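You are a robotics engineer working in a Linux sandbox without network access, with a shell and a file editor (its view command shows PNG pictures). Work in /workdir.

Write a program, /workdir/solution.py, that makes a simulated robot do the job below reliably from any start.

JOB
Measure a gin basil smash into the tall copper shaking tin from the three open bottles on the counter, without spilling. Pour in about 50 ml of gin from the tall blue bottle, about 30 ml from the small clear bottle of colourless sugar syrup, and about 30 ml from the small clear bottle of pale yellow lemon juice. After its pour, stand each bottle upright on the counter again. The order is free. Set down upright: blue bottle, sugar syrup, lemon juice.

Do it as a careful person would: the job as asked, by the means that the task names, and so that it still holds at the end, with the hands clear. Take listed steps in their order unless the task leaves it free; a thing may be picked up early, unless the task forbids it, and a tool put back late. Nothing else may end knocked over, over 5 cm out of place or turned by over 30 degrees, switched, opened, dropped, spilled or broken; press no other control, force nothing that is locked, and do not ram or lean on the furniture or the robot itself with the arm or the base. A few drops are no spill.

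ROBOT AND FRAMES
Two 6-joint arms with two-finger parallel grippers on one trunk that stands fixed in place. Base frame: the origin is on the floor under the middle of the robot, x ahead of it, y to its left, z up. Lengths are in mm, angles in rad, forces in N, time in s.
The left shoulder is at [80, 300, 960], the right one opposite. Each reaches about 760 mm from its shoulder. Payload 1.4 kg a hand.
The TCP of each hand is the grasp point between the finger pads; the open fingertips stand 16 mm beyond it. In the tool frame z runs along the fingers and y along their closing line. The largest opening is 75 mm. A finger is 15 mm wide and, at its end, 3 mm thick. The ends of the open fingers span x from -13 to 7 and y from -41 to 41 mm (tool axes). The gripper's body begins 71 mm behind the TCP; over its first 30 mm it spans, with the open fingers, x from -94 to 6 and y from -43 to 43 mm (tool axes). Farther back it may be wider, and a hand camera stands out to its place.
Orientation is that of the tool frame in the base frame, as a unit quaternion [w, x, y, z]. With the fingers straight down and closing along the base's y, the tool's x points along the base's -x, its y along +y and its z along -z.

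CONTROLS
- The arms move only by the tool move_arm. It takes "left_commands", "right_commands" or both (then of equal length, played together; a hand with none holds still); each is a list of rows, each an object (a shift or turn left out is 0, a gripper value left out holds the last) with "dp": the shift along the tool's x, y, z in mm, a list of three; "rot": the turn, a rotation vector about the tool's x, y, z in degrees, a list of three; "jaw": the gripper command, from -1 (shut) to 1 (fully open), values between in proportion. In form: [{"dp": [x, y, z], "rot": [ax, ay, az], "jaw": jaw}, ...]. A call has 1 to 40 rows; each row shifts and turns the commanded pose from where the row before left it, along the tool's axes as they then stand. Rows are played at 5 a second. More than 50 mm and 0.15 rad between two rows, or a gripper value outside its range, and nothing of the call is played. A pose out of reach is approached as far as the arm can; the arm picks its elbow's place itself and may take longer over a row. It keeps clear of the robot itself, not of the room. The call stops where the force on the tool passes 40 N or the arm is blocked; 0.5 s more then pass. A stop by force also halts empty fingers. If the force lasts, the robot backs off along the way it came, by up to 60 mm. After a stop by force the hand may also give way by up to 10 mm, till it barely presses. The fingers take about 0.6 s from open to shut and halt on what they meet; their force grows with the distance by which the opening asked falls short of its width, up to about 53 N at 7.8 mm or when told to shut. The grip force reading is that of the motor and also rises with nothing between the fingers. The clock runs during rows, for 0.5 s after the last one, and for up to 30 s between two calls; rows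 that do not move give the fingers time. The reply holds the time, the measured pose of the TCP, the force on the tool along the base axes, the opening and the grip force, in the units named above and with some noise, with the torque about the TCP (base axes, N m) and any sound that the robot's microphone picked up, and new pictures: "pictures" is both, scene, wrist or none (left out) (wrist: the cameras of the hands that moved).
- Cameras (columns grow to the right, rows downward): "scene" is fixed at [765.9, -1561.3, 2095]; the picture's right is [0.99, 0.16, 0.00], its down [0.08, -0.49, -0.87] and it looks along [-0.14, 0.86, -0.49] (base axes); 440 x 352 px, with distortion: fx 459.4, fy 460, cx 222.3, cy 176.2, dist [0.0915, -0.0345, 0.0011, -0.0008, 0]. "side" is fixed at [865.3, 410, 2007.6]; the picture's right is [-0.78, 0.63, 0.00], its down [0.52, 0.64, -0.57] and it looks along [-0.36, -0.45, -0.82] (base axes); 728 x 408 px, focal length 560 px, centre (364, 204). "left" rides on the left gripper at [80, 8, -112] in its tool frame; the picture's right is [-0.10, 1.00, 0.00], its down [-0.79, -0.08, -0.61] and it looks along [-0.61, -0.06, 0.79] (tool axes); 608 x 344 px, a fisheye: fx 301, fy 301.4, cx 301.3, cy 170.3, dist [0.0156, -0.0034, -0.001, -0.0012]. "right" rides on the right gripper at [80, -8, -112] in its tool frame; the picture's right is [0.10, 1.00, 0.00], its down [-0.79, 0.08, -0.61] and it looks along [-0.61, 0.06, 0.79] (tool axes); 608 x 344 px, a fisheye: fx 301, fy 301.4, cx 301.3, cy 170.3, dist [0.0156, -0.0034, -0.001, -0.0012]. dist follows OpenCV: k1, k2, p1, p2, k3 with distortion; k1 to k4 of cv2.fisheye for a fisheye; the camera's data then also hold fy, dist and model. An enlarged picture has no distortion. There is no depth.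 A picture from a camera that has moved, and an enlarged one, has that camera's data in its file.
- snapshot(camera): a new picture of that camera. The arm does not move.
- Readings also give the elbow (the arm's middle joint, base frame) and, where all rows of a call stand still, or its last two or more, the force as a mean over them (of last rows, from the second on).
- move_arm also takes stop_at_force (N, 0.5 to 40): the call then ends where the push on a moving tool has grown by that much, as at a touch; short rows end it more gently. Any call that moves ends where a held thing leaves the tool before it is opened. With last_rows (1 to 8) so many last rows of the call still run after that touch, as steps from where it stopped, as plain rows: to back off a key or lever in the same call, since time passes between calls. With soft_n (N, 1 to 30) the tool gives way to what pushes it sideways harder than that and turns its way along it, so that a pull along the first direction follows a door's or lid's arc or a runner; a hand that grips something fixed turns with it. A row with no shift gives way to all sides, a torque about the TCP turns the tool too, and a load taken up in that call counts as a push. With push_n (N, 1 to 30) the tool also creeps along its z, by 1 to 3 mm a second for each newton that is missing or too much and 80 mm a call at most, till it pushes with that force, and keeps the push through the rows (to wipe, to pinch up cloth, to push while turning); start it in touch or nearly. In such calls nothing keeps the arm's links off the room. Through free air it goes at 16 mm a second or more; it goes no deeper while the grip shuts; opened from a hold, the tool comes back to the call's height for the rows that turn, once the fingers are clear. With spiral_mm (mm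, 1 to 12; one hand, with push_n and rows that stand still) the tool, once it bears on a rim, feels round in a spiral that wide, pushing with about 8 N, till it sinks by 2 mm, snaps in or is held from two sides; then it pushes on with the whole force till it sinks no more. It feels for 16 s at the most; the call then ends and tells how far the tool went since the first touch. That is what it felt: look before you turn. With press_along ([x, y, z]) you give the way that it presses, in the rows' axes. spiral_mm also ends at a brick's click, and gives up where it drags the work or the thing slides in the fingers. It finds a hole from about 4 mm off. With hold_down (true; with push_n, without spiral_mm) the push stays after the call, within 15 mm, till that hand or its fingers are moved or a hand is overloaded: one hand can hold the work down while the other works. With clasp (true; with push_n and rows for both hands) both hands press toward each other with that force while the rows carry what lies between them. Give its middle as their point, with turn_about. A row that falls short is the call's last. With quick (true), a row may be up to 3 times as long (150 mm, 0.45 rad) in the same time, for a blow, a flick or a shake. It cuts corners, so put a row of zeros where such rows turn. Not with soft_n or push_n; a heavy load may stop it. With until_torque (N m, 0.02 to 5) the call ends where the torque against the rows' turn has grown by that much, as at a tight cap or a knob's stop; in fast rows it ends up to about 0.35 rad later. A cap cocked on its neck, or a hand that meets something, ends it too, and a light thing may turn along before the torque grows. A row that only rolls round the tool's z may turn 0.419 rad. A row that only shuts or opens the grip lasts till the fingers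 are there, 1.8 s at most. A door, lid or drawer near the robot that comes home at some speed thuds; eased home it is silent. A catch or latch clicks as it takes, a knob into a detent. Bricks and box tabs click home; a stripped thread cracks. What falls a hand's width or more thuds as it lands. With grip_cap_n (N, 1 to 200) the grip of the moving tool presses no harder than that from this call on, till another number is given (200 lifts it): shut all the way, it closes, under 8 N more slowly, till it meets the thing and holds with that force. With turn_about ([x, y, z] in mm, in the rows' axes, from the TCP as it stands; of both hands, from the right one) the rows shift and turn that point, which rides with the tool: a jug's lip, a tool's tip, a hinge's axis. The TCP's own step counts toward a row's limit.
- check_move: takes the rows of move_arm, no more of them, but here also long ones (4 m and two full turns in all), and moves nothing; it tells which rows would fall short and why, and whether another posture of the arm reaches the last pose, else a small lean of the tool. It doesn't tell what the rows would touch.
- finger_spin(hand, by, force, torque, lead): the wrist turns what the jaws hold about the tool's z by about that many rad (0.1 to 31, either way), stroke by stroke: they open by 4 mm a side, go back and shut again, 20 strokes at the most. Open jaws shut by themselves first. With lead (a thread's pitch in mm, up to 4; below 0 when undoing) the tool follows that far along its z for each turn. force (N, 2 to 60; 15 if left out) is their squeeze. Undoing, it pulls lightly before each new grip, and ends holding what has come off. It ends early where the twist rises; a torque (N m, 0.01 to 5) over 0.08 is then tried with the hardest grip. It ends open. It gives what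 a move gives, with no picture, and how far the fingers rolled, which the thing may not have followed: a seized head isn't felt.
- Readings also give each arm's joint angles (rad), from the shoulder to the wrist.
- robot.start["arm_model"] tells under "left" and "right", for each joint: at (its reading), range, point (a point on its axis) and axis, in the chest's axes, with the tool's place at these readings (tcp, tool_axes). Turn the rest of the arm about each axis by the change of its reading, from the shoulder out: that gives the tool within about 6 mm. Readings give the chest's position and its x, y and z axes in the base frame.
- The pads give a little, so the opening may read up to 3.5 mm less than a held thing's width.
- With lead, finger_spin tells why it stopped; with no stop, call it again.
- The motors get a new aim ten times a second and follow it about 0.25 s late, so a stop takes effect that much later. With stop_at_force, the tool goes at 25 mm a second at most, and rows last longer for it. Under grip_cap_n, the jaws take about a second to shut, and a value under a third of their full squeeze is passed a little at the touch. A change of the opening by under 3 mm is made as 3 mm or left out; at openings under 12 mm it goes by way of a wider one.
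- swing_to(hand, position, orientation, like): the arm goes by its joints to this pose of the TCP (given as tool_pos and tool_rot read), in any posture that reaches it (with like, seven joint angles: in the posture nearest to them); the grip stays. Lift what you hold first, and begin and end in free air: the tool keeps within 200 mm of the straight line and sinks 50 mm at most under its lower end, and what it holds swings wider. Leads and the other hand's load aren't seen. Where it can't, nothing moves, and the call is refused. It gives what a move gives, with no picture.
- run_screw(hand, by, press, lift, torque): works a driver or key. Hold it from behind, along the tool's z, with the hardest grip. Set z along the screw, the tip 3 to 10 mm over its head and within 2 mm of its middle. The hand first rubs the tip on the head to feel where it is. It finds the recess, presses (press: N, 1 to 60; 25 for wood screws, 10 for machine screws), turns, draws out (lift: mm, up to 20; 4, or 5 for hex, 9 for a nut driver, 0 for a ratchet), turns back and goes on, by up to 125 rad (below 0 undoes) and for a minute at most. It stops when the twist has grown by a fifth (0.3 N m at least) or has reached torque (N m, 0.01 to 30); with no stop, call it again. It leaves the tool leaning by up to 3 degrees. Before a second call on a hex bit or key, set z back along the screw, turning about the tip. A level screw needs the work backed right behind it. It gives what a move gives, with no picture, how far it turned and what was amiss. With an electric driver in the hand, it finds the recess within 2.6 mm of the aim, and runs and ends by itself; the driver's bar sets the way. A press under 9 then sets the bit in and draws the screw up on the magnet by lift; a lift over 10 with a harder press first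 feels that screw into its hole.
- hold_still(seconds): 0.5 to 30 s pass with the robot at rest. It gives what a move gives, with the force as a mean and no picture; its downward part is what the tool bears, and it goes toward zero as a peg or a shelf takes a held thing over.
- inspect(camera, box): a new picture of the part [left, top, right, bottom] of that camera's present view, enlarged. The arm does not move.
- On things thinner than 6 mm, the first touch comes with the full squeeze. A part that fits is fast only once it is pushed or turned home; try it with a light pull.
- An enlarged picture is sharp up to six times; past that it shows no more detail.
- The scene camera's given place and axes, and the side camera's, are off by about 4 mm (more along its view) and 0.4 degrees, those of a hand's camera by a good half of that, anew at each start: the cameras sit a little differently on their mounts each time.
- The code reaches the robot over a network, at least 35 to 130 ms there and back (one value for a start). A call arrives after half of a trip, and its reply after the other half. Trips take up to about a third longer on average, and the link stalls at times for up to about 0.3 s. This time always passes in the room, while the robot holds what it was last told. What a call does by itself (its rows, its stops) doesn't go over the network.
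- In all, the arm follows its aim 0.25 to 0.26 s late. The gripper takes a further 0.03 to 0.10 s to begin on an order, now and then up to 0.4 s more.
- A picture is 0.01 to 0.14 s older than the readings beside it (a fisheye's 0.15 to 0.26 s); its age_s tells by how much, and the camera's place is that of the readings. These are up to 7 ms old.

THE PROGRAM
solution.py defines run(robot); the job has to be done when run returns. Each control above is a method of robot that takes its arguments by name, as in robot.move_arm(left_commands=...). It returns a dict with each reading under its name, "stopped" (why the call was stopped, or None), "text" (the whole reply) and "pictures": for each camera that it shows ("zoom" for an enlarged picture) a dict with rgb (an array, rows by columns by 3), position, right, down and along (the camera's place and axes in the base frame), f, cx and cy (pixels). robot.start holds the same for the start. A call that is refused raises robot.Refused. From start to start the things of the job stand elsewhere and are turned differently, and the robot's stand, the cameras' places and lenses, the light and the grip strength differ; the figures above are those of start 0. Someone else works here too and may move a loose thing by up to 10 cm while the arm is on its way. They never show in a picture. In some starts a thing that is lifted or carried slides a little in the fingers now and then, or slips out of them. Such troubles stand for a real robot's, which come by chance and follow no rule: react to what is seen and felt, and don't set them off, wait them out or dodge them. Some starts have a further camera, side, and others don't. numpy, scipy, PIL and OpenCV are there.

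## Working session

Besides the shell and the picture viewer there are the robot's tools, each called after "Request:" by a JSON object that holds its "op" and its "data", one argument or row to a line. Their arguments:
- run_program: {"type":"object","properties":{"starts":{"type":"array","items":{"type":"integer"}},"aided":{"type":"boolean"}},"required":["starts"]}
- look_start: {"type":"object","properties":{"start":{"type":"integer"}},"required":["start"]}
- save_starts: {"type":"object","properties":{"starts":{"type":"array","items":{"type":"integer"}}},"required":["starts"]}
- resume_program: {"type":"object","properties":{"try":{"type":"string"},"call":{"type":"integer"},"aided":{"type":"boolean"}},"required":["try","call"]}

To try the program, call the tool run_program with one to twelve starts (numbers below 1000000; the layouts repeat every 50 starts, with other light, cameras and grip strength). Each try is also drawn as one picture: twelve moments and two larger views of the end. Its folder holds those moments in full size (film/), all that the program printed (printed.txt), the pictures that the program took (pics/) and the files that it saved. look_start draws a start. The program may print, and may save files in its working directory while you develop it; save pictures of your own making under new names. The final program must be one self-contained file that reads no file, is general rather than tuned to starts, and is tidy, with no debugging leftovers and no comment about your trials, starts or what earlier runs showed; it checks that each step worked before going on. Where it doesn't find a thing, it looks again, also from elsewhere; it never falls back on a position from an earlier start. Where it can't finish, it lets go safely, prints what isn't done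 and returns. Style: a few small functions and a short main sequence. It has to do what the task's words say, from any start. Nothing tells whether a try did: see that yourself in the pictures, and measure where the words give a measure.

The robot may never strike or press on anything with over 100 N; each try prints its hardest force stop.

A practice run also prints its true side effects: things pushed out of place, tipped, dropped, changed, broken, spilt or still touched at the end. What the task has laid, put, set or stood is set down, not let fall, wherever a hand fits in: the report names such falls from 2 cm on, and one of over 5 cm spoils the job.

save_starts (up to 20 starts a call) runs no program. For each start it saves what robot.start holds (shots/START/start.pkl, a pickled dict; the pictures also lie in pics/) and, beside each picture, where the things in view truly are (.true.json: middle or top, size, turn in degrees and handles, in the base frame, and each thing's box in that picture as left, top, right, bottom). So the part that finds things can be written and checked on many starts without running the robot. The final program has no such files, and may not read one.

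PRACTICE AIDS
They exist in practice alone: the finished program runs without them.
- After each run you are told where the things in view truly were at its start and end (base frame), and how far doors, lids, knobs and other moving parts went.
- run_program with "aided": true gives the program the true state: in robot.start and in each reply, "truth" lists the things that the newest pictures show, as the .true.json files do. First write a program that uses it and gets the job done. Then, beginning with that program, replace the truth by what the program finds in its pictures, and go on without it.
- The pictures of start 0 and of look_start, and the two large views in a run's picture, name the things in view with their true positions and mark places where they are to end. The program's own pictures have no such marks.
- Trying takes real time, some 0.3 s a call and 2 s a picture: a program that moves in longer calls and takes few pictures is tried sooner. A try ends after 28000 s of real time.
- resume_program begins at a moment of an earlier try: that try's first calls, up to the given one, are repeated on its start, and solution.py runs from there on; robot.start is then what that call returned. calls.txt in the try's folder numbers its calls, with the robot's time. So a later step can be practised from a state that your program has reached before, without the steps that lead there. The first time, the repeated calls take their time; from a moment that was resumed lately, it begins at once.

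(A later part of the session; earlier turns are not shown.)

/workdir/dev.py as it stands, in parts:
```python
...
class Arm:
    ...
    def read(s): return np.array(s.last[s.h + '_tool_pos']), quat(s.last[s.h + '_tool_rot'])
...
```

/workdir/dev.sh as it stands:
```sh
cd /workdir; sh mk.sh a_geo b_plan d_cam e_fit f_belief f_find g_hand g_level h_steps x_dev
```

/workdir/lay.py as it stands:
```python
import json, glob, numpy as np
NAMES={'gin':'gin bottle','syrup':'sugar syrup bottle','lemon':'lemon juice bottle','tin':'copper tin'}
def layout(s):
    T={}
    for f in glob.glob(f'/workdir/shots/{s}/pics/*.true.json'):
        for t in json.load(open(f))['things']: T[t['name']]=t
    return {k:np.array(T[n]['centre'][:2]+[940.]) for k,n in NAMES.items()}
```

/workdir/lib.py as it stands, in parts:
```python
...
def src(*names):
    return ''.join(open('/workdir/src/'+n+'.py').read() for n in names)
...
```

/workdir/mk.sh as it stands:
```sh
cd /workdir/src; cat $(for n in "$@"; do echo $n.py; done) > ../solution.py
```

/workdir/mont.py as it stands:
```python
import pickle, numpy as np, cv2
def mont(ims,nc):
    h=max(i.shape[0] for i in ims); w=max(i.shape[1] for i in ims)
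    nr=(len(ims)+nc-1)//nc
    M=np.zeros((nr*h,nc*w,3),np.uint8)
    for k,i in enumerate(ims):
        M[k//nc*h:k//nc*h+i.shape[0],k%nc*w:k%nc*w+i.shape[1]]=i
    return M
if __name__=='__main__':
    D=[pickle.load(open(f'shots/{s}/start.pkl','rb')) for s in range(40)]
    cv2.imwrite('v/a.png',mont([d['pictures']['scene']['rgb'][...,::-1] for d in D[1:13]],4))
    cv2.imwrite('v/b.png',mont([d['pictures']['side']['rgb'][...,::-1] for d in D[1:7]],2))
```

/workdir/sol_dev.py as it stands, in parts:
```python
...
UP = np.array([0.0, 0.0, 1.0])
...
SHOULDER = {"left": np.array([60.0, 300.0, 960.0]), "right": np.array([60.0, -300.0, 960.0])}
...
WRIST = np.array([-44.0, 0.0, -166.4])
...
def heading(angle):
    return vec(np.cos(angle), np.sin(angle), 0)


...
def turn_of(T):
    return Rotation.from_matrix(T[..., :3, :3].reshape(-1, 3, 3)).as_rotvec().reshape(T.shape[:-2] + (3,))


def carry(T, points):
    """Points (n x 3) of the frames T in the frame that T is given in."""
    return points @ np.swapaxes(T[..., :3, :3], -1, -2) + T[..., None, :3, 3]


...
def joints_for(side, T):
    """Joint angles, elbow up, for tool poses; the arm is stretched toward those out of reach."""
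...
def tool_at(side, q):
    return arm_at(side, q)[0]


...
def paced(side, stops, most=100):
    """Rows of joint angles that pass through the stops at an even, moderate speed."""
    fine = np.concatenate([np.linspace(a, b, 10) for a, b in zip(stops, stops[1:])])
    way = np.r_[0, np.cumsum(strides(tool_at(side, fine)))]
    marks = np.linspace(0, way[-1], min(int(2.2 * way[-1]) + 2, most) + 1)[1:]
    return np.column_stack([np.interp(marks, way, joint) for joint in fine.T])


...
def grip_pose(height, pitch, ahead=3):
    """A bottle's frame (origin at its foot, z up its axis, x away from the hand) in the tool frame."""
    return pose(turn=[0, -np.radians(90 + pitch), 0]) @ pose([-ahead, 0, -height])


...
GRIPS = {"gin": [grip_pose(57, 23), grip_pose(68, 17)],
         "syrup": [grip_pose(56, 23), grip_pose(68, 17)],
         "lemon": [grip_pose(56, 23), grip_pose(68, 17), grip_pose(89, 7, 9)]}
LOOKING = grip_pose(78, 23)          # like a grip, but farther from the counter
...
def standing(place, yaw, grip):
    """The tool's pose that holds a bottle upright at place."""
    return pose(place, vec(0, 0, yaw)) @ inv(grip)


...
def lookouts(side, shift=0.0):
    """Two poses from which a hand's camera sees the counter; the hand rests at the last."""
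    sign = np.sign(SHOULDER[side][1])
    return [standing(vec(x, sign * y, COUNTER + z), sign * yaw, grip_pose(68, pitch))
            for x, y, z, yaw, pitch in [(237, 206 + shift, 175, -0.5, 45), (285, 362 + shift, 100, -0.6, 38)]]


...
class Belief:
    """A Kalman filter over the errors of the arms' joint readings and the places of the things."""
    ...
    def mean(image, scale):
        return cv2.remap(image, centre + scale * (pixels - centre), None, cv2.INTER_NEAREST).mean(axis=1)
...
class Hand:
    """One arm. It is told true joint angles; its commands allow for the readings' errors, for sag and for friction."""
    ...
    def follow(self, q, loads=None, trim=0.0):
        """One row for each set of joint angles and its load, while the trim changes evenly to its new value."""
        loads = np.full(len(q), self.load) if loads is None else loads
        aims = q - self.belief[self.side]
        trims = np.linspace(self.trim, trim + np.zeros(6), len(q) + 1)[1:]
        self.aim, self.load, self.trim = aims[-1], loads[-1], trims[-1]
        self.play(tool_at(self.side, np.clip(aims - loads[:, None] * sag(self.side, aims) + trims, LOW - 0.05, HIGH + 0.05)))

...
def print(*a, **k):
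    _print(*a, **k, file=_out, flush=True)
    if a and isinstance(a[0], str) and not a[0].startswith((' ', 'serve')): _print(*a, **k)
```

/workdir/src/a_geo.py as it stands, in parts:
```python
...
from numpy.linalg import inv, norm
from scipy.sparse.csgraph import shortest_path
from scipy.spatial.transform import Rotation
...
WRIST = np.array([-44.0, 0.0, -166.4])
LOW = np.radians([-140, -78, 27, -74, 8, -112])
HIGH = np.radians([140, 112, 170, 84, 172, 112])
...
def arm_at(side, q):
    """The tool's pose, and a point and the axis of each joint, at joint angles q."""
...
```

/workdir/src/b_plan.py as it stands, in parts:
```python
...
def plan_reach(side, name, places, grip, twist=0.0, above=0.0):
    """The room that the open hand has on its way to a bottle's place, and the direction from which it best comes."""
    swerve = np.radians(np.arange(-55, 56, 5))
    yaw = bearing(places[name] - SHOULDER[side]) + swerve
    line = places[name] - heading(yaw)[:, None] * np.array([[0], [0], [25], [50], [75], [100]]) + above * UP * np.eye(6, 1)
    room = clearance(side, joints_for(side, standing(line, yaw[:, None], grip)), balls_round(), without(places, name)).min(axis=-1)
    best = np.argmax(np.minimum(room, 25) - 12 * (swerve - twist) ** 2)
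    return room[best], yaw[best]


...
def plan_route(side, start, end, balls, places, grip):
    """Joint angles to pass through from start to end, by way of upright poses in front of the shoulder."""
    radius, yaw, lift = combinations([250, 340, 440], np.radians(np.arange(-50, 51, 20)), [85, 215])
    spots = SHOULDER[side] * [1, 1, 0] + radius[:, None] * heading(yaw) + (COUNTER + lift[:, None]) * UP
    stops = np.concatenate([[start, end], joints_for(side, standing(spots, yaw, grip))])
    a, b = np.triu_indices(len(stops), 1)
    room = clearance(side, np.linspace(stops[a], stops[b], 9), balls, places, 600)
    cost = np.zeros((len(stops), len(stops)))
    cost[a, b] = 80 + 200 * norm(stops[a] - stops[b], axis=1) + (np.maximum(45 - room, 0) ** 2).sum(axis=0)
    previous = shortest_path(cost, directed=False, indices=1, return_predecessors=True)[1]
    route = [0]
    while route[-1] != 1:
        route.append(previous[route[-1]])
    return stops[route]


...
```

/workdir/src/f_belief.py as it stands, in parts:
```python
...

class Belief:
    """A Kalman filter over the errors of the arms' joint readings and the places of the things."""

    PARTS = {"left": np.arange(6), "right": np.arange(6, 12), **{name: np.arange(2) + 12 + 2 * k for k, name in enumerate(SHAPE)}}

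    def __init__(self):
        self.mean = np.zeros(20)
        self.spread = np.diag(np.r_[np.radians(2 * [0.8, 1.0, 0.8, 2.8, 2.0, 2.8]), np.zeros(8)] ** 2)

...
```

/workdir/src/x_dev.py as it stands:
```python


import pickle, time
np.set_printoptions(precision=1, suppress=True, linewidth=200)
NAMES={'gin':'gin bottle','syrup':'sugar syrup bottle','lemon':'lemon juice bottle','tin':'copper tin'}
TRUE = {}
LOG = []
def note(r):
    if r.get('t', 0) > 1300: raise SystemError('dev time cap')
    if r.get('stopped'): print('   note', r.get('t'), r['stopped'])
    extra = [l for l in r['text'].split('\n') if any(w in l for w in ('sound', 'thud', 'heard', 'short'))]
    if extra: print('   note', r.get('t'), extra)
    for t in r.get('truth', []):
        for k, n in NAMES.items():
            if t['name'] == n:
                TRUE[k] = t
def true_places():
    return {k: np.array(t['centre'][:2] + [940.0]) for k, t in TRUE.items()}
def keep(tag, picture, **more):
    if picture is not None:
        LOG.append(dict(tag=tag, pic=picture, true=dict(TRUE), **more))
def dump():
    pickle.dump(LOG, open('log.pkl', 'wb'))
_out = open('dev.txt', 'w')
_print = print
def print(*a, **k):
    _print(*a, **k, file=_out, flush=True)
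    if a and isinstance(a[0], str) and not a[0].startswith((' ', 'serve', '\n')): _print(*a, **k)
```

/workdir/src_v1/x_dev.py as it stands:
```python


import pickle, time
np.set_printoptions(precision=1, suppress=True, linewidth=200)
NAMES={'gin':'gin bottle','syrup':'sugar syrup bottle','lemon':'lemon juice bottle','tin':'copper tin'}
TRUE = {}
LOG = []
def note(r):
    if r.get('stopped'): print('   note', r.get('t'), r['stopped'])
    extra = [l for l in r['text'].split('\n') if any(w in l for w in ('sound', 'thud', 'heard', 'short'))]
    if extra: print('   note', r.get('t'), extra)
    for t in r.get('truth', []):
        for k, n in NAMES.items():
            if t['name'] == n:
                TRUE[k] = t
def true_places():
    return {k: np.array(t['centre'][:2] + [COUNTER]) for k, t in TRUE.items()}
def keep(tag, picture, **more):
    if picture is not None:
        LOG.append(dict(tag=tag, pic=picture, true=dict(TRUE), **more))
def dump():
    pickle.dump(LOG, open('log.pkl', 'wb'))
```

```bash
cd /workdir && cat > t24.py <<'EOF'
from lib import *
exec(src('a_geo','b_plan'))
R=[r for r in pickle.load(open('t23.pkl','rb')) if not (r[0].endswith('24') and r[1]=='right')]
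Q=np.array([r[2] for r in R]); np.set_printoptions(precision=1)
for pitch in (90,75,60):
 for z in (60,0,150):
  o=''
  for rad in (200,250,300,350,400,450):
    T=standing(SHOULDER['left']+[rad,0,z],0,grip_pose(0,pitch,0)); q=joints_for('left',T)
    d=tool_at('left',q+Q)[:,:3,3]-T[:3,3]
    o+=f' {rad}:{np.sqrt((d**2).mean(0))}'
  print(pitch,z,o)
C=np.degrees(Q).T@np.degrees(Q)/len(Q); w,v=np.linalg.eigh(C); np.set_printoptions(precision=2); print(np.sqrt(w)); print(v.T)
EOF
python3 t24.py
```

```text
90 60  200:[4.3 2.9 2.8] 250:[4.3 2.8 2.2] 300:[4.4 2.7 2.4] 350:[4.8 2.9 3.4] 400:[8.5 3.1 6.4] 450:[42.1  3.1 26.8]
90 0  200:[4.7 2.9 2.9] 250:[4.7 2.8 2.2] 300:[4.8 2.7 2.4] 350:[5.  2.9 3.2] 400:[5.6 3.1 4.5] 450:[18.7  3.3 10.5]
90 150  200:[3.9 2.9 2.1] 250:[4.  2.8 1.9] 300:[4.4 2.7 2.9] 350:[20.4  2.8 20.5] 400:[47.6  2.9 43.4] 450:[79.   2.9 64.8]
75 60  200:[4.6 2.9 2.7] 250:[4.5 2.8 2.6] 300:[4.4 2.7 3.2] 350:[4.5 2.9 4.3] 400:[4.8 3.1 5.5] 450:[5.7 3.4 7.2]
75 0  200:[5.  2.9 2.8] 250:[4.8 2.8 2.6] 300:[4.8 2.7 3.2] 350:[4.9 2.9 4.2] 400:[5.1 3.1 5.4] 450:[5.5 3.4 6.7]
75 150  200:[4.1 2.9 2.2] 250:[4.  2.8 2.6] 300:[4.1 2.8 3.6] 350:[4.4 2.9 5.1] 400:[15.5  3.  17.1] 450:[41.2  3.2 39.8]
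60 60  200:[4.6 2.9 3.1] 250:[4.3 2.8 3.5] 300:[4.1 2.8 4.3] 350:[4.  2.9 5.3] 400:[4.1 3.1 6.5] 450:[4.3 3.4 7.8]
60 0  200:[5.  2.9 3.2] 250:[4.6 2.8 3.5] 300:[4.5 2.7 4.3] 350:[4.4 2.9 5.3] 400:[4.5 3.1 6.5] 450:[4.6 3.4 7.7]
60 150  200:[3.9 2.9 3. ] 250:[3.7 2.8 3.6] 300:[3.6 2.8 4.6] 350:[3.6 2.9 5.7] 400:[3.8 3.1 7.1] 450:[4.9 3.4 9.3]
[0.32 0.39 0.58 1.56 1.94 3.21]
[[ 0.66  0.4   0.53  0.04 -0.35  0.04]
 [ 0.46 -0.76 -0.16  0.39 -0.18  0.04]
 [-0.46 -0.15  0.68  0.55  0.05 -0.04]
 [ 0.36  0.02  0.13  0.07  0.91  0.11]
 [-0.1   0.03 -0.03  0.04 -0.08  0.99]
 [-0.03 -0.5   0.46 -0.73  0.01  0.06]]
```

```bash
cd /workdir && python3 t20.py 040_start24 syrup | cut -c1-220 | sed -n 1,45p; grep -n "587\|58[0-9]\.[0-9] s" runs/040_start24/calls.txt | head; ls runs/040_start24/film
```

```text
start24 gin left tin [665.  -3.] rise 45.0 tilt 88 min 16 row 10 ball 23 q range [-36.  -7.  77. -18. 116. -86.] [-26.  35.  98.  32. 158.  12.] dq [ 2.  4.  5.  8.  4. 12.] stride 0.82
start24 syrup right tin [665.  -3.] rise 82.0 tilt 92 min 19 row 10 ball 11 q range [  4.  -5.  31.   4.  64. -92.] [ 21.  54.  87.  41. 108. -12.] dq [ 3.  9. 12.  4.  5.  7.] stride 0.82
[[  7.3   1.4  75.   38.5  69.4 -16.4 196.9  18. ]
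 [ 10.    5.   73.1  35.8  74.8 -20.9 178.1  18. ]
 [ 12.3   8.7  71.1  33.   79.9 -25.6 160.8  18. ]
 [ 14.3  12.6  69.   29.9  84.7 -30.5 141.9   1. ]
 [ 16.   16.9  66.6  26.7  89.  -35.6 122.7   1. ]
 [ 17.4  21.4  63.8  23.4  93.  -41.  106.    1. ]
 [ 18.6  26.3  60.5  20.1  96.6 -46.6  92.6   1. ]
 [ 19.5  31.6  56.3  16.8  99.8 -52.5  80.3   3. ]
 [ 20.3  37.7  50.9  13.9 102.5 -58.6  64.    5. ]
 [ 20.8  44.7  43.5  11.7 104.8 -64.9  40.4  11. ]
 [ 21.1  54.   31.3  11.8 106.7 -71.4  18.8  11. ]
 [ 21.   54.   31.3   9.8 107.1 -76.6  21.9  11. ]
 [ 20.9  54.   31.3   8.2 107.4 -81.   24.8  11. ]
 [ 20.9  54.   31.2   6.8 107.5 -84.8  27.4  11. ]
 [ 20.9  54.   31.2   5.7 107.5 -87.7  29.6  11. ]
 [ 20.9  54.   31.1   4.9 107.6 -90.   31.4  11. ]
 [ 20.9  54.   31.    4.4 107.5 -91.5  32.6  11. ]
 [ 20.9  54.1  30.9   4.1 107.5 -92.3  33.2  11. ]
 [ 20.9  54.1  30.9   4.1 107.5 -92.3  33.2  11. ]
 [ 20.9  54.1  30.9   4.1 107.5 -92.3  33.2  11. ]
 [ 20.9  54.1  30.9   4.1 107.5 -92.3  33.2  11. ]
 [ 20.9  54.1  30.9   4.1 107.5 -92.3  33.2  11. ]
 [ 20.9  54.1  30.9   4.1 107.5 -92.3  33.2  11. ]
 [ 20.9  54.   31.1   5.2 107.6 -89.2  30.8  11. ]
 [ 20.9  54.   31.3   7.5 107.4 -82.9  26.1  11. ]
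 [ 21.   54.   31.3  10.2 107.  -75.6  21.2  11. ]
 [ 20.8  45.   43.8   9.5 105.6 -69.2  38.2  11. ]
 [ 20.4  38.2  51.7  11.  103.7 -62.9  58.7  11. ]
 [ 19.9  32.4  57.6  13.3 101.3 -56.9  76.4   5. ]
 [ 19.1  27.2  62.4  15.9  98.6 -51.1  88.9   3. ]
 [ 18.1  22.4  66.4  18.5  95.4 -45.5  98.9   1. ]
 [ 17.   17.9  70.   21.2  91.9 -40.1 111.2   1. ]
 [ 15.5  13.6  73.2  23.7  88.  -34.9 126.2   1. ]
 [ 13.9   9.6  76.2  26.1  83.8 -30.  143.1   1. ]
 [ 11.9   5.8  79.   28.2  79.2 -25.2 161.6   1. ]
 [  9.7   2.1  81.7  30.2  74.3 -20.7 177.5  18. ]
 [  7.2  -1.5  84.4  32.   69.1 -16.3 194.2  18. ]
 [  4.3  -4.9  87.1  33.7  63.6 -12.1 212.1  18. ]
 [  4.3  -3.5  82.1  37.3  63.6 -12.1 214.2  18. ]
 [  4.3  -1.9  76.7  41.   63.6 -12.1 217.1  18. ]]
start24 lemon left tin [663.  -3.] rise 82.0 tilt 92 min 21 row 10 ball 10 q range [-21.  -5.  29.   6.  72.  12.] [ -5.  55.  87.  41. 116.  92.] dq [ 3. 10. 13.  4.  5.  7.] stride 0.82
244:244 580.8 s inspect
245:245 582.3 s swing_to
246:246 587.8 s move_arm
247:247 589.1 s hold_still
248:248 589.9 s swing_to
00_0s.png
01_26s.png
02_84s.png
03_110s.png
04_172s.png
05_215s.png
06_291s.png
07_397s.png
08_504s.png
09_632s.png
10_797s.png
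11_945s.png
```

```bash
cd /workdir && cat > src/x_t.py <<'EOF'


def run(robot):
    belief = Belief()
    hand = Hand(robot, 'left', belief)
    hand.follow(paced('left', [hand.aim, joints_for('left', standing(SHOULDER['left'] + [330, 0, 60], 0, LOOKING))]))
    for base in (-0.37, 0.0, -0.9):
      for lift in (-20, 60):
        for sw in (0, 0.5, -0.5):
            o = ''
            for radius in (280, 250, 230, 210, 190, 170):
                T = standing(SHOULDER['left'] + radius * heading(base) + lift * UP, base + sw, LOOKING)
                step = inv(hand.command) @ T
                r = robot.check_move(left_commands=[{"dp": step[:3, 3].tolist(), "rot": np.degrees(turn_of(step)).tolist()}])
                q = np.degrees(joints_for('left', T)).round().astype(int)
                bad = 'short' in r['text']
                if bad:
                    o += f' {radius} {q} wrist {(carry(T, WRIST[None])[0] - SHOULDER["left"]).round()} ' + r['text'][-230:].replace('\n', ' ')
                    break
                o += f' {radius} ok'
            print(base, lift, sw, o)
EOF
sed -n 1,200p src/x_dev.py | grep -v "^_out\|^_print\|^def print\|    _print\|    if a and" > src/x_dev0.py; sh mk.sh a_geo b_plan d_cam e_fit f_belief f_find g_hand x_dev0 x_t
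```

```text
(no output)
```

Request:
{"op": "run_program", "data": {
  "starts": [21],
  "aided": true
}}

```text
start 21: the program ran to its end; ended at 10 s after 103 calls; force stops 0; side effects: none; picture: runs/042_start21/film.png
truly, at the start (base frame, mm): gin bottle middle [366.0, 187.0, 1080.0], turned -5.0 degrees; copper tin middle [672.0, 140.0, 1028.0], turned -158.0 degrees; mixing counter top [690.0, -350.0, 940.0], turned -90.0 degrees; sugar syrup bottle middle [611.0, -46.0, 1038.0], turned -150.0 degrees; lemon juice bottle middle [471.0, 236.0, 1038.0], turned -139.0 degrees; spring strainer middle [450.0, -702.0, 950.0], turned -90.0 degrees; shaker tin middle [675.0, -425.0, 1050.0], turned -90.0 degrees
truly, at the end (base frame, mm): gin bottle middle [366.0, 187.0, 1080.0], turned -5.0 degrees; copper tin middle [672.0, 140.0, 1028.0], turned -158.0 degrees; mixing counter top [690.0, -350.0, 940.0], turned -90.0 degrees; sugar syrup bottle middle [611.0, -46.0, 1038.0], turned -150.0 degrees; lemon juice bottle middle [471.0, 236.0, 1038.0], turned -139.0 degrees; spring strainer middle [450.0, -702.0, 950.0], turned -90.0 degrees; lemon juice bottle cap middle [750.0, 350.0, 955.0], turned -90.0 degrees; lemon juicer middle [690.0, 530.0, 973.0], turned -90.0 degrees; mixing glass middle [790.0, 175.0, 1014.0], turned -90.0 degrees; shaker tin middle [675.0, -425.0, 1050.0], turned -90.0 degrees
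0 [-21 -68 150  31  90   0] wrist [ 72. -28. 164.] ould fall short: row 1 (row 1: the arm would meet the robot's body; short by 14.0 mm and 0.035 rad; no clear posture reaches the last pose from here; it does with the tool turned by [-0.087, 0.035, -0.244] rad about the base axes)
-0.37 -20 0.5  280 ok 250 ok 230 ok 210 ok 190 ok 170 [-71 -53 140  68  25 -63] wrist [ 27. -79. 164.] ould fall short: row 1 (row 1: the arm would meet the robot's body; short by 33.0 mm and 0.017 rad; no clear posture reaches the last pose from here; it does with the tool turned by [-0.087, 0.175, -0.175] rad about the base axes)
-0.37 -20 -0.5  280 ok 250 ok 230 ok 210 ok 190 ok 170 ok
-0.37 60 0  280 ok 250 ok 230 ok 210 ok 190 ok 170 ok
-0.37 60 0.5  280 ok 250 ok 230 ok 210 ok 190 ok 170 ok
-0.37 60 -0.5  280 ok 250 ok 230 ok 210 ok 190 ok 170 ok
0.0 -20 0  280 ok 250 ok 230 ok 210 [  0 -68 150  31  90   0] wrist [ 77.   0. 164.] and would fall short: row 1 (row 1: the arm would meet the robot's body; short by 9.0 mm and 0.0 rad; no clear posture reaches the last pose from here; it does with the tool turned by [-0.105, 0.0, -0.244] rad about the base axes)
0.0 -20 0.5  280 ok 250 ok 230 ok 210 ok 190 ok 170 [-50 -53 140  68  25 -63] wrist [ 53. -64. 164.] ould fall short: row 1 (row 1: the arm would meet the robot's body; short by 19.0 mm and 0.052 rad; no clear posture reaches the last pose from here; it does with the tool turned by [-0.157, 0.122, -0.175] rad about the base axes)
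0.0 -20 -0.5  280 ok 250 ok 230 ok 210 ok 190 ok 170 ok
0.0 60 0  280 ok 250 ok 230 ok 210 ok 190 ok 170 ok
0.0 60 0.5  280 ok 250 ok 230 ok 210 ok 190 ok 170 ok
0.0 60 -0.5  280 ok 250 ok 230 ok 210 ok 190 ok 170 ok
-0.9 -20 0  280 ok 250 ok 230 ok 210 [-52 -68 150  31  90   0] wrist [ 48. -60. 164.] would fall short: row 1 (row 1: the arm would meet the robot's body; short by 50.0 mm and 0.175 rad; no clear posture reaches the last pose from here; it does with the tool turned by [-0.07, 0.087, -0.244] rad about the base axes)
-0.9 -20 0.5  280 ok 250 ok 230 ok 210 ok 190 [-93 -54 143  52  30 -47] wrist [ -4. -97. 164.] left hand would fall short: row 1 (row 1: the arm would meet the robot's body; short by 61.0 mm and 0.087 rad; another posture of the arm reaches the last pose)
-0.9 -20 -0.5  280 ok 250 ok 230 ok 210 ok 190 ok 170 ok
-0.9 60 0  280 ok 250 ok 230 ok 210 ok 190 ok 170 ok
-0.9 60 0.5  280 ok 250 ok 230 ok 210 ok 190 ok 170 ok
-0.9 60 -0.5  280 ok 250 ok 230 ok 210 ok 190 ok 170 ok
```

```bash
cd /workdir && python3 - <<'EOF'
from lib import *
exec(src('a_geo','b_plan'))
for sh in (0,-40,-20):
    print([np.degrees(joints_for('left',T)).round() for T in lookouts('left',sh)])
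for rad in (250,270,340):
  for lift in (0,15,85,215):
    print(rad,lift,np.degrees(joints_for('left',standing(SHOULDER['left']*[1,1,0]+[rad,0,940+lift],0,GRIPS['gin'][0]))).round())
for rad in (210,230,250,270): print(rad,np.degrees(joints_for('left',standing(SHOULDER['left']+[rad,0,-20],0,LOOKING))).round())
EOF
```

```text
[array([-27., -27.,  82.,  80.,  91.,   1.]), array([ 40., -19.,  98.,  82., 139.,  66.])]
[array([-42., -24.,  81.,  79.,  80., -10.]), array([ 29., -27., 104.,  73., 135.,  51.])]
[array([-35., -26.,  82.,  79.,  85.,  -5.]), array([ 35., -23., 101.,  78., 138.,  59.])]
250 0 [  0. -57. 154.  16.  90.  -0.]
250 15 [  0. -56. 151.  18.  90.  -0.]
250 85 [  0. -51. 134.  31.  90.  -0.]
250 215 [  0. -36.  96.  52.  90.  -0.]
270 0 [  0. -50. 153.  10.  90.  -0.]
270 15 [  0. -50. 150.  13.  90.  -0.]
270 85 [  0. -47. 133.  27.  90.  -0.]
270 215 [  0. -33.  96.  50.  90.  -0.]
340 0 [  0. -28. 146.  -5.  90.  -0.]
340 15 [  0. -29. 143.  -1.  90.  -0.]
340 85 [  0. -30. 127.  16.  90.  -0.]
340 215 [  0. -20.  91.  43.  90.  -0.]
210 [  0. -68. 150.  31.  90.  -0.]
230 [  0. -62. 150.  25.  90.  -0.]
250 [  0. -56. 150.  20.  90.  -0.]
270 [  0. -50. 149.  14.  90.  -0.]
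```

```bash
cd /workdir && python3 - <<'EOF'
def sub(f,a,b):
    s=open('src/'+f).read(); assert s.count(a)==1,(f,a,s.count(a)); open('src/'+f,'w').write(s.replace(a,b))
sub('a_geo.py','[-140, -78, 27,','[-140, -50, 27,')
sub('b_plan.py','[250, 340, 440]','[270, 350, 440]')
sub('b_plan.py','[[0], [0], [25], [50], [75], [100]]','[[0], [0], [25], [55], [85], [125]]')
sub('f_belief.py','''class Belief:''','''def reading_errors():
    """The covariance of an arm's joint errors: some degrees each, but they all but cancel at fingertips that point down."""
    T, points, axes = arm_at("left", np.radians([0, 5, 87, 88, 90, 0]))
    levers = np.cross(axes, T[:3, 3] - points)
    return inv(np.diag(np.radians([2.5, 4.0, 4.0, 4.0, 2.2, 2.5]) ** -2) + levers @ levers.T / 4.0 ** 2)


class Belief:''')
sub('f_belief.py','''        self.spread = np.diag(np.r_[np.radians(2 * [0.8, 1.0, 0.8, 2.8, 2.0, 2.8]), np.zeros(8)] ** 2)''','''        self.spread = block_diag(reading_errors(), reading_errors(), np.zeros((8, 8)))''')
sub('a_geo.py','from scipy.sparse','from scipy.linalg import block_diag\nfrom scipy.sparse')
EOF
python3 - <<'EOF'
import sys; sys.path.insert(0,'/workdir')
from lib import *
exec(src('a_geo','b_plan','d_cam','e_fit','f_belief'))
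np.set_printoptions(precision=2)
print(tool_at('left',np.radians([0,5,87,88,90,0])))
C=reading_errors(); s=np.sqrt(np.diag(C)); print(np.degrees(s)); print(C/s/s[:,None])
R=[r for r in pickle.load(open('/workdir/t23.pkl','rb'))]
Q=np.array([r[2] for r in R]); print(np.sqrt(np.einsum('ni,ij,nj->n',Q,inv(C),Q)))
EOF
```

```text
[[  -1.     -0.      0.    305.92]
 [   0.      1.      0.    300.  ]
 [  -0.      0.     -1.   1033.96]
 [   0.      0.      0.      1.  ]]
[1.47 2.46 2.21 2.48 1.93 2.47]
[[ 1.   -0.    0.    0.    0.76 -0.2 ]
 [-0.    1.   -0.9   0.9   0.    0.  ]
 [ 0.   -0.9   1.   -0.91 -0.   -0.  ]
 [ 0.    0.9  -0.91  1.   -0.   -0.  ]
 [ 0.76  0.   -0.   -0.    1.    0.08]
 [-0.2   0.   -0.   -0.    0.08  1.  ]]
[1.95 1.15 1.26 1.39 3.06 1.67 2.12 1.96 2.18 1.14 3.05 0.93 1.6  2.76 1.62 1.73 1.01 1.4  3.14 1.69 2.54 2.18 2.81 0.99 2.12 1.24 2.42 1.73 2.25 1.41 1.81 1.44 1.9  1.63 1.43 1.51 1.75 1.98 7.99]
```

```bash
cd /workdir/src; ls; cat dev.sh mk.sh; wc -l *.py; cat a_geo.py b_plan.py
```

```text
a_geo.py
b_plan.py
d_cam.py
e_fit.py
f_belief.py
f_find.py
g_hand.py
g_level.py
h_steps.py
x_cal.py
x_collect.py
x_dev.py
x_dev0.py
x_main.py
x_pour.py
x_probe.py
x_t.py
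  144 a_geo.py
  143 b_plan.py
   38 d_cam.py
  104 e_fit.py
   53 f_belief.py
  106 f_find.py
  118 g_hand.py
   71 g_level.py
  197 h_steps.py
   33 x_cal.py
   18 x_collect.py
   28 x_dev.py
   23 x_dev0.py
   24 x_main.py
   74 x_pour.py
   49 x_probe.py
   21 x_t.py
 1244 total
import contextlib

import cv2
import numpy as np
from numpy.linalg import inv, norm
from scipy.linalg import block_diag
from scipy.sparse.csgraph import shortest_path
from scipy.spatial.transform import Rotation

UP = np.array([0.0, 0.0, 1.0])
COUNTER = 940.0                      # height of the counter top
CLUTTER = 150.0                      # height of the glassware at the back of the counter
SHOULDER = {"left": np.array([60.0, 300.0, 960.0]), "right": np.array([60.0, -300.0, 960.0])}

# Outlines as (radius, height), in mm.
SHAPE = {"gin": np.array([(27.5, 0), (32.5, 5), (32.5, 139), (14.6, 217), (13, 281)]),
         "syrup": np.array([(24.5, 0), (29, 5), (29, 84.5), (14.4, 142), (13.1, 197)]),
         "lemon": np.array([(24.5, 0), (29, 5), (29, 102.5), (14.3, 145), (13.4, 197)]),
         "tin": np.array([(29, 0), (31, 3), (38.4, 110), (43.2, 175)])}
BORE = {"gin": (29.7, 8.8), "syrup": (26.5, 8.8), "lemon": (26.5, 8.8)}     # the liquid's radius, and the height of its floor
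MASS = {"gin": 0.6, "syrup": 0.33, "lemon": 0.33}
DOSE = {"gin": 50.0, "syrup": 30.0, "lemon": 30.0}

# The arm: link lengths, the wrist's centre in the tool frame, joint limits and give (rad per N m).
UPPER, FORE, FORE_BEND, WRIST_LINK = 264.0, 252.2, 0.240, 74.0
WRIST = np.array([-44.0, 0.0, -166.4])
LOW = np.radians([-140, -50, 27, -74, 8, -112])
HIGH = np.radians([140, 112, 170, 84, 172, 112])
GIVE = 1 / np.array([80.0, 80.0, 70.0, 10.0, 10.0, 10.0])


class Trouble(Exception):
    """A step did not work."""


# ---------------------------------------------------------------- poses and kinematics

def unit(v):
    return v / norm(v, axis=-1, keepdims=True)


def dot(a, b):
    return np.sum(a * b, axis=-1)


def vec(*parts):
    return np.stack(np.broadcast_arrays(*parts), axis=-1).astype(float)


def heading(angle):
    return vec(np.cos(angle), np.sin(angle), 0)


def bearing(v):
    return np.arctan2(v[..., 1], v[..., 0])


def combinations(*values):
    return [a.ravel() for a in np.meshgrid(*values)]


def pose(shift=(0, 0, 0), turn=(0, 0, 0)):
    """4 x 4 poses from shifts and rotation vectors."""
    shift, turn = np.broadcast_arrays(np.asarray(shift, float), np.asarray(turn, float))
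    T = np.zeros(shift.shape[:-1] + (4, 4))
    T[..., :3, :3] = Rotation.from_rotvec(turn.reshape(-1, 3).copy()).as_matrix().reshape(shift.shape + (3,))
    T[..., :3, 3], T[..., 3, 3] = shift, 1
    return T


def turn_of(T):
    return Rotation.from_matrix(T[..., :3, :3].reshape(-1, 3, 3)).as_rotvec().reshape(T.shape[:-2] + (3,))


def carry(T, points):
    """Points (n x 3) of the frames T in the frame that T is given in."""
    return points @ np.swapaxes(T[..., :3, :3], -1, -2) + T[..., None, :3, 3]


def strides(poses):
    """The length of each step between poses, as a share of the longest row that the arm takes."""
    steps = inv(poses[:-1]) @ poses[1:]
    return np.maximum(norm(steps[:, :3, 3], axis=1) / 50, norm(turn_of(steps), axis=1) / 0.15)


def between(A, B, n):
    """n evenly spaced poses after A, up to B."""
    s = np.linspace(0, 1, n + 1)[1:, None]
    T = A[..., None, :, :] @ pose(turn=s * turn_of(inv(A) @ B)[..., None, :])
    T[..., :3, 3] = (1 - s) * A[..., None, :3, 3] + s * B[..., None, :3, 3]
    return T


def joints_for(side, T):
    """Joint angles, elbow up, for tool poses; the arm is stretched toward those out of reach."""
    w = carry(T, WRIST[None])[..., 0, :] - SHOULDER[side]
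    out, z = heading(bearing(w)), T[..., :3, 2]
    left = np.cross(UP, out)
    link = unit(z - left * dot(z, left)[..., None])
    axis = np.cross(left, link)
    p = w - WRIST_LINK * link - 20 * out
    far, rise = np.clip(norm(p, axis=-1), 50, UPPER + FORE - 2.6), np.arctan2(p[..., 2], dot(p, out))
    upper = rise + np.arccos((UPPER ** 2 + far ** 2 - FORE ** 2) / (2 * UPPER * far))
    fore = rise - np.arccos((FORE ** 2 + far ** 2 - UPPER ** 2) / (2 * FORE * far)) - FORE_BEND
    return vec(bearing(w), np.pi / 2 - upper, upper - fore, fore - np.arctan2(link[..., 2], dot(link, out)),
               np.arccos(dot(z, left)), np.arctan2(-dot(T[..., :3, 1], axis), dot(T[..., :3, 0], axis)))


def arm_at(side, q):
    """The tool's pose, and a point and the axis of each joint, at joint angles q."""
    out = heading(q[..., 0])
    left = np.cross(UP, out)
    def sloping(a):
        return np.cos(a)[..., None] * out - np.sin(a)[..., None] * UP
    slope = q[..., 1] + q[..., 2] - np.pi / 2
    top = SHOULDER[side] + 20 * out
    elbow = top + UPPER * sloping(q[..., 1] - np.pi / 2)
    end, link = elbow + FORE * sloping(slope - FORE_BEND), sloping(slope + q[..., 3])
    wrist, axis = end + WRIST_LINK * link, np.cross(left, link)
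    z = np.sin(q[..., 4, None]) * link + np.cos(q[..., 4, None]) * left
    T = pose(wrist)
    T[..., :3, :3] = np.stack([axis, np.cross(z, axis), z], axis=-1)
    T = T @ pose(turn=vec(0, 0, q[..., 5])) @ pose(-WRIST)
    points = np.stack([top - 20 * out, top, elbow, end, wrist, wrist], axis=-2)
    return T, points, np.stack([UP + 0 * out, left, left, left, axis, z], axis=-2)


def tool_at(side, q):
    return arm_at(side, q)[0]


def sag(side, q):
    """How far each joint gives under one kilogram between the fingers."""
    T, points, axes = arm_at(side, q)
    lever = (T[..., None, :3, 3] - points) / 1000
    return GIVE * dot(axes, np.cross(lever, -9.81 * UP))


def paced(side, stops, most=100):
    """Rows of joint angles that pass through the stops at an even, moderate speed."""
    fine = np.concatenate([np.linspace(a, b, 10) for a, b in zip(stops, stops[1:])])
    way = np.r_[0, np.cumsum(strides(tool_at(side, fine)))]
    marks = np.linspace(0, way[-1], min(int(2.2 * way[-1]) + 2, most) + 1)[1:]
    return np.column_stack([np.interp(marks, way, joint) for joint in fine.T])


# ---------------------------------------------------------------- planning

def grip_pose(height, pitch, ahead=3):
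    """A bottle's frame (origin at its foot, z up its axis, x away from the hand) in the tool frame."""
    return pose(turn=[0, -np.radians(90 + pitch), 0]) @ pose([-ahead, 0, -height])


# The best grips come first; the later ones reach farther.
GRIPS = {"gin": [grip_pose(57, 23), grip_pose(68, 17)],
         "syrup": [grip_pose(56, 23), grip_pose(68, 17)],
         "lemon": [grip_pose(56, 23), grip_pose(68, 17), grip_pose(89, 7, 9)]}
LOOKING = grip_pose(78, 23)          # like a grip, but farther from the counter
MARGIN = 8.0                         # the least room that a plan has to leave
SPOTS = vec(*combinations([450, 530], np.arange(-320, 301, 77)), COUNTER)        # where bottles may be stood


def standing(place, yaw, grip):
    """The tool's pose that holds a bottle upright at place."""
    return pose(place, vec(0, 0, yaw)) @ inv(grip)


def tilted(name, grip, lip, yaw, toward, tilt):
    """The tool's pose that tilts a bottle toward a bearing, with the middle of its mouth at lip."""
    return pose(lip, np.cross(UP, heading(toward)) * np.asarray(tilt)[..., None]) @ standing(-SHAPE[name][-1, 1] * UP, yaw, grip)


def gauging(upright):
    """Two poses that lean a held bottle toward the camera and to either side, to show its level."""
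    return [upright @ pose(turn=[0, -0.22, 0]) @ pose(WRIST, angle * UP) @ pose(-WRIST) for angle in (-0.3, 0.3)]


def lookouts(side, shift=0.0):
    """Two poses from which a hand's camera sees the counter; the hand rests at the last."""
    sign = np.sign(SHOULDER[side][1])
    return [standing(vec(x, sign * y, COUNTER + z), sign * yaw, grip_pose(68, pitch))
            for x, y, z, yaw, pitch in [(237, 206 + shift, 175, -0.5, 45), (285, 362 + shift, 100, -0.6, 38)]]


def balls_round(name=None, grip=None):
    """Spheres (x, y, z, radius) in the tool frame round the hand and its camera, and round the bottle that it holds."""
    half = 37.5 if name is None else SHAPE[name][2, 0]
    finger = [(-3, 0, 8, 8), (-10, 0, -15, 15), (-20, 3, -42, 21), (-10, 9, -72, 21), (-45, 9, -72, 21), (-79, 6, -73, 18)]
    body = [(-44, 0, -88, 30), (-44, 0, -125, 33), (-44, 0, -166, 38), (30, 0, -112, 12), (55, 0, -112, 14), (80, 0, -112, 17)]
    balls = np.array([(x, s * (y + half), z, r) for x, y, z, r in finger for s in (-1, 1)] + body)
    if name is None:
        return balls
    heights = np.linspace(half - 8, SHAPE[name][-1, 1] - 8, 7)
    return np.r_[balls, np.c_[carry(grip, vec(0, 0, heights)), np.interp(heights, *SHAPE[name].T[::-1]) + 2]]


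def within_limits(q):
    return np.all((q > LOW) & (q < HIGH), axis=-1)


def clearance(side, q, balls, places, back=np.inf):
    """Least distance of arm, hand and load from the counter, the things at places and any glassware beyond x = back."""
    T, links, _ = arm_at(side, q)
    arm = np.array([(0, 0, 0, 1, 0, 0), (0, 0, 0.25, 0.75, 0, 0), (0, 0, 0.5, 0.5, 0, 0), (0, 0, 0.75, 0.25, 0, 0)]) @ links
    x, y, z = np.moveaxis(np.concatenate([carry(T, balls[:, :3]), arm], axis=-2) - COUNTER * UP, -1, 0)
    free = np.minimum(z, np.hypot(np.maximum(back - x, 0), np.maximum(z - CLUTTER, 0))) + 20
    for name, place in places.items():
        shape, away = SHAPE[name], np.hypot(x - place[0], y - place[1])
        columns = [shape[-1]] if name == "tin" else [shape[2] + [0, 15], [shape[2:4, 0].mean(), shape[3, 1] - 10], shape[4]]
        for radius, top in columns:
            free = np.minimum(free, np.hypot(np.maximum(away - radius, 0), np.maximum(z - top, 0)))
    return np.where(within_limits(q), (free - np.r_[balls[:, 3], 48, 40, 40, 40]).min(axis=-1), -100.0)


def without(places, name):
    return {k: v for k, v in places.items() if k != name}


def plan_reach(side, name, places, grip, twist=0.0, above=0.0):
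    """The room that the open hand has on its way to a bottle's place, and the direction from which it best comes."""
    swerve = np.radians(np.arange(-55, 56, 5))
    yaw = bearing(places[name] - SHOULDER[side]) + swerve
    line = places[name] - heading(yaw)[:, None] * np.array([[0], [0], [25], [55], [85], [125]]) + above * UP * np.eye(6, 1)
    room = clearance(side, joints_for(side, standing(line, yaw[:, None], grip)), balls_round(), without(places, name)).min(axis=-1)
    best = np.argmax(np.minimum(room, 25) - 12 * (swerve - twist) ** 2)
    return room[best], yaw[best]


def plan_pour(side, name, places, grip):
    """The room that the best way of pouring into the tin has, that way as (lip, yaw, toward), and the upright pose before it."""
    tin = places["tin"]
    swerve, way, rise, aside = combinations(np.radians(np.arange(-45, 46, 9)), np.radians([-105, -90, -78, 78, 90, 105]),
                                            [45, 55, 65, 75, 82, 90], [0, 9, 18])
    cost = 0.2 * rise + 0.02 * aside ** 2 + 20 * np.abs(np.cos(way)) + 3 * swerve ** 2
    yaw = bearing(tin - SHOULDER[side]) + swerve
    lip = tin + (175 + rise[:, None]) * UP - 16 * heading(yaw + way) - aside[:, None] * heading(yaw)
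    arc = np.stack([tilted(name, grip, lip, yaw, yaw + way, np.radians(tilt)) for tilt in (70, 84, 96)], axis=1)
    able = within_limits(joints_for(side, arc)).all(axis=1) | (cost == cost.min())
    cost, lip, yaw, way, rise, arc = (a[able] for a in (cost, lip, yaw, way, rise, arc))
    out = bearing(arc[:, 1, :3, 3] - SHOULDER[side])
    ready = standing(SHOULDER[side] + 420 * heading(out) + (110 + rise[:, None]) * UP, out + 0.35 * np.sign(yaw - out), grip)
    path = np.concatenate([np.stack([*gauging(ready), pose(-30 * UP) @ ready], axis=1), between(ready, arc[:, 0], 5), arc[:, 1:]], axis=1)
    room = clearance(side, joints_for(side, path), balls_round(name, grip), without(places, name), tin[0] + 50).min(axis=-1)
    best = np.argmax(np.minimum(room, 16) + 3 * np.minimum(room, MARGIN + 2) - cost)
    return room[best], (lip[best], yaw[best], yaw[best] + way[best]), ready[best]


def plan_route(side, start, end, balls, places, grip):
    """Joint angles to pass through from start to end, by way of upright poses in front of the shoulder."""
    radius, yaw, lift = combinations([270, 350, 440], np.radians(np.arange(-50, 51, 20)), [85, 215])
    spots = SHOULDER[side] * [1, 1, 0] + radius[:, None] * heading(yaw) + (COUNTER + lift[:, None]) * UP
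    stops = np.concatenate([[start, end], joints_for(side, standing(spots, yaw, grip))])
    a, b = np.triu_indices(len(stops), 1)
    room = clearance(side, np.linspace(stops[a], stops[b], 9), balls, places, 600)
    cost = np.zeros((len(stops), len(stops)))
    cost[a, b] = 80 + 200 * norm(stops[a] - stops[b], axis=1) + (np.maximum(45 - room, 0) ** 2).sum(axis=0)
    previous = shortest_path(cost, directed=False, indices=1, return_predecessors=True)[1]
    route = [0]
    while route[-1] != 1:
        route.append(previous[route[-1]])
    return stops[route]


def prospect(name, places):
    """How well a bottle can be poured from its place, or else be brought to a better one; and by which hand and grip."""
    ways = [(side, k) for side in SHOULDER for k in range(len(GRIPS[name]))]
    reach, pour = (np.array([min(plan(side, name, places, GRIPS[name][k])[0], 25) for side, k in ways]) for plan in (plan_reach, plan_pour))
    rank, both = np.array([k for _, k in ways]), np.minimum(reach, pour)
    merit = np.where(both > MARGIN, both - 30 * rank, reach + min(pour.max() - 15, 0) - 50 - 5 * rank)
    side, k = ways[merit.argmax()]
    return merit.max(), side, GRIPS[name][k]


def choose_spot(side, name, places, grip, waiting, twist):
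    """Where and from which direction to stand a held bottle, so that the waiting ones can still be poured.
    With twist, it is to be gripped again from another direction."""
    choices = []
    for spot in [places[name], *SPOTS]:
        after = {**places, name: spot}
        room, yaw = plan_reach(side, name, after, grip, -twist, above=45)
        room = min(room, *(norm(spot - place) - 85 for place in without(places, name).values()))
        merit = sum(prospect(other, after)[0] for other in waiting) if room > MARGIN else -1000
        if twist:
            merit += 60 * min(plan_reach(side, name, after, grip, twist)[1] - yaw, 1.0)
        choices.append((merit + 2 * min(room, 25) - 0.02 * norm(spot - places[name]), yaw, tuple(spot)))
    _, yaw, spot = max(choices)
    return np.array(spot), yawcat: dev.sh: No such file or directory
cat: mk.sh: No such file or directory
```

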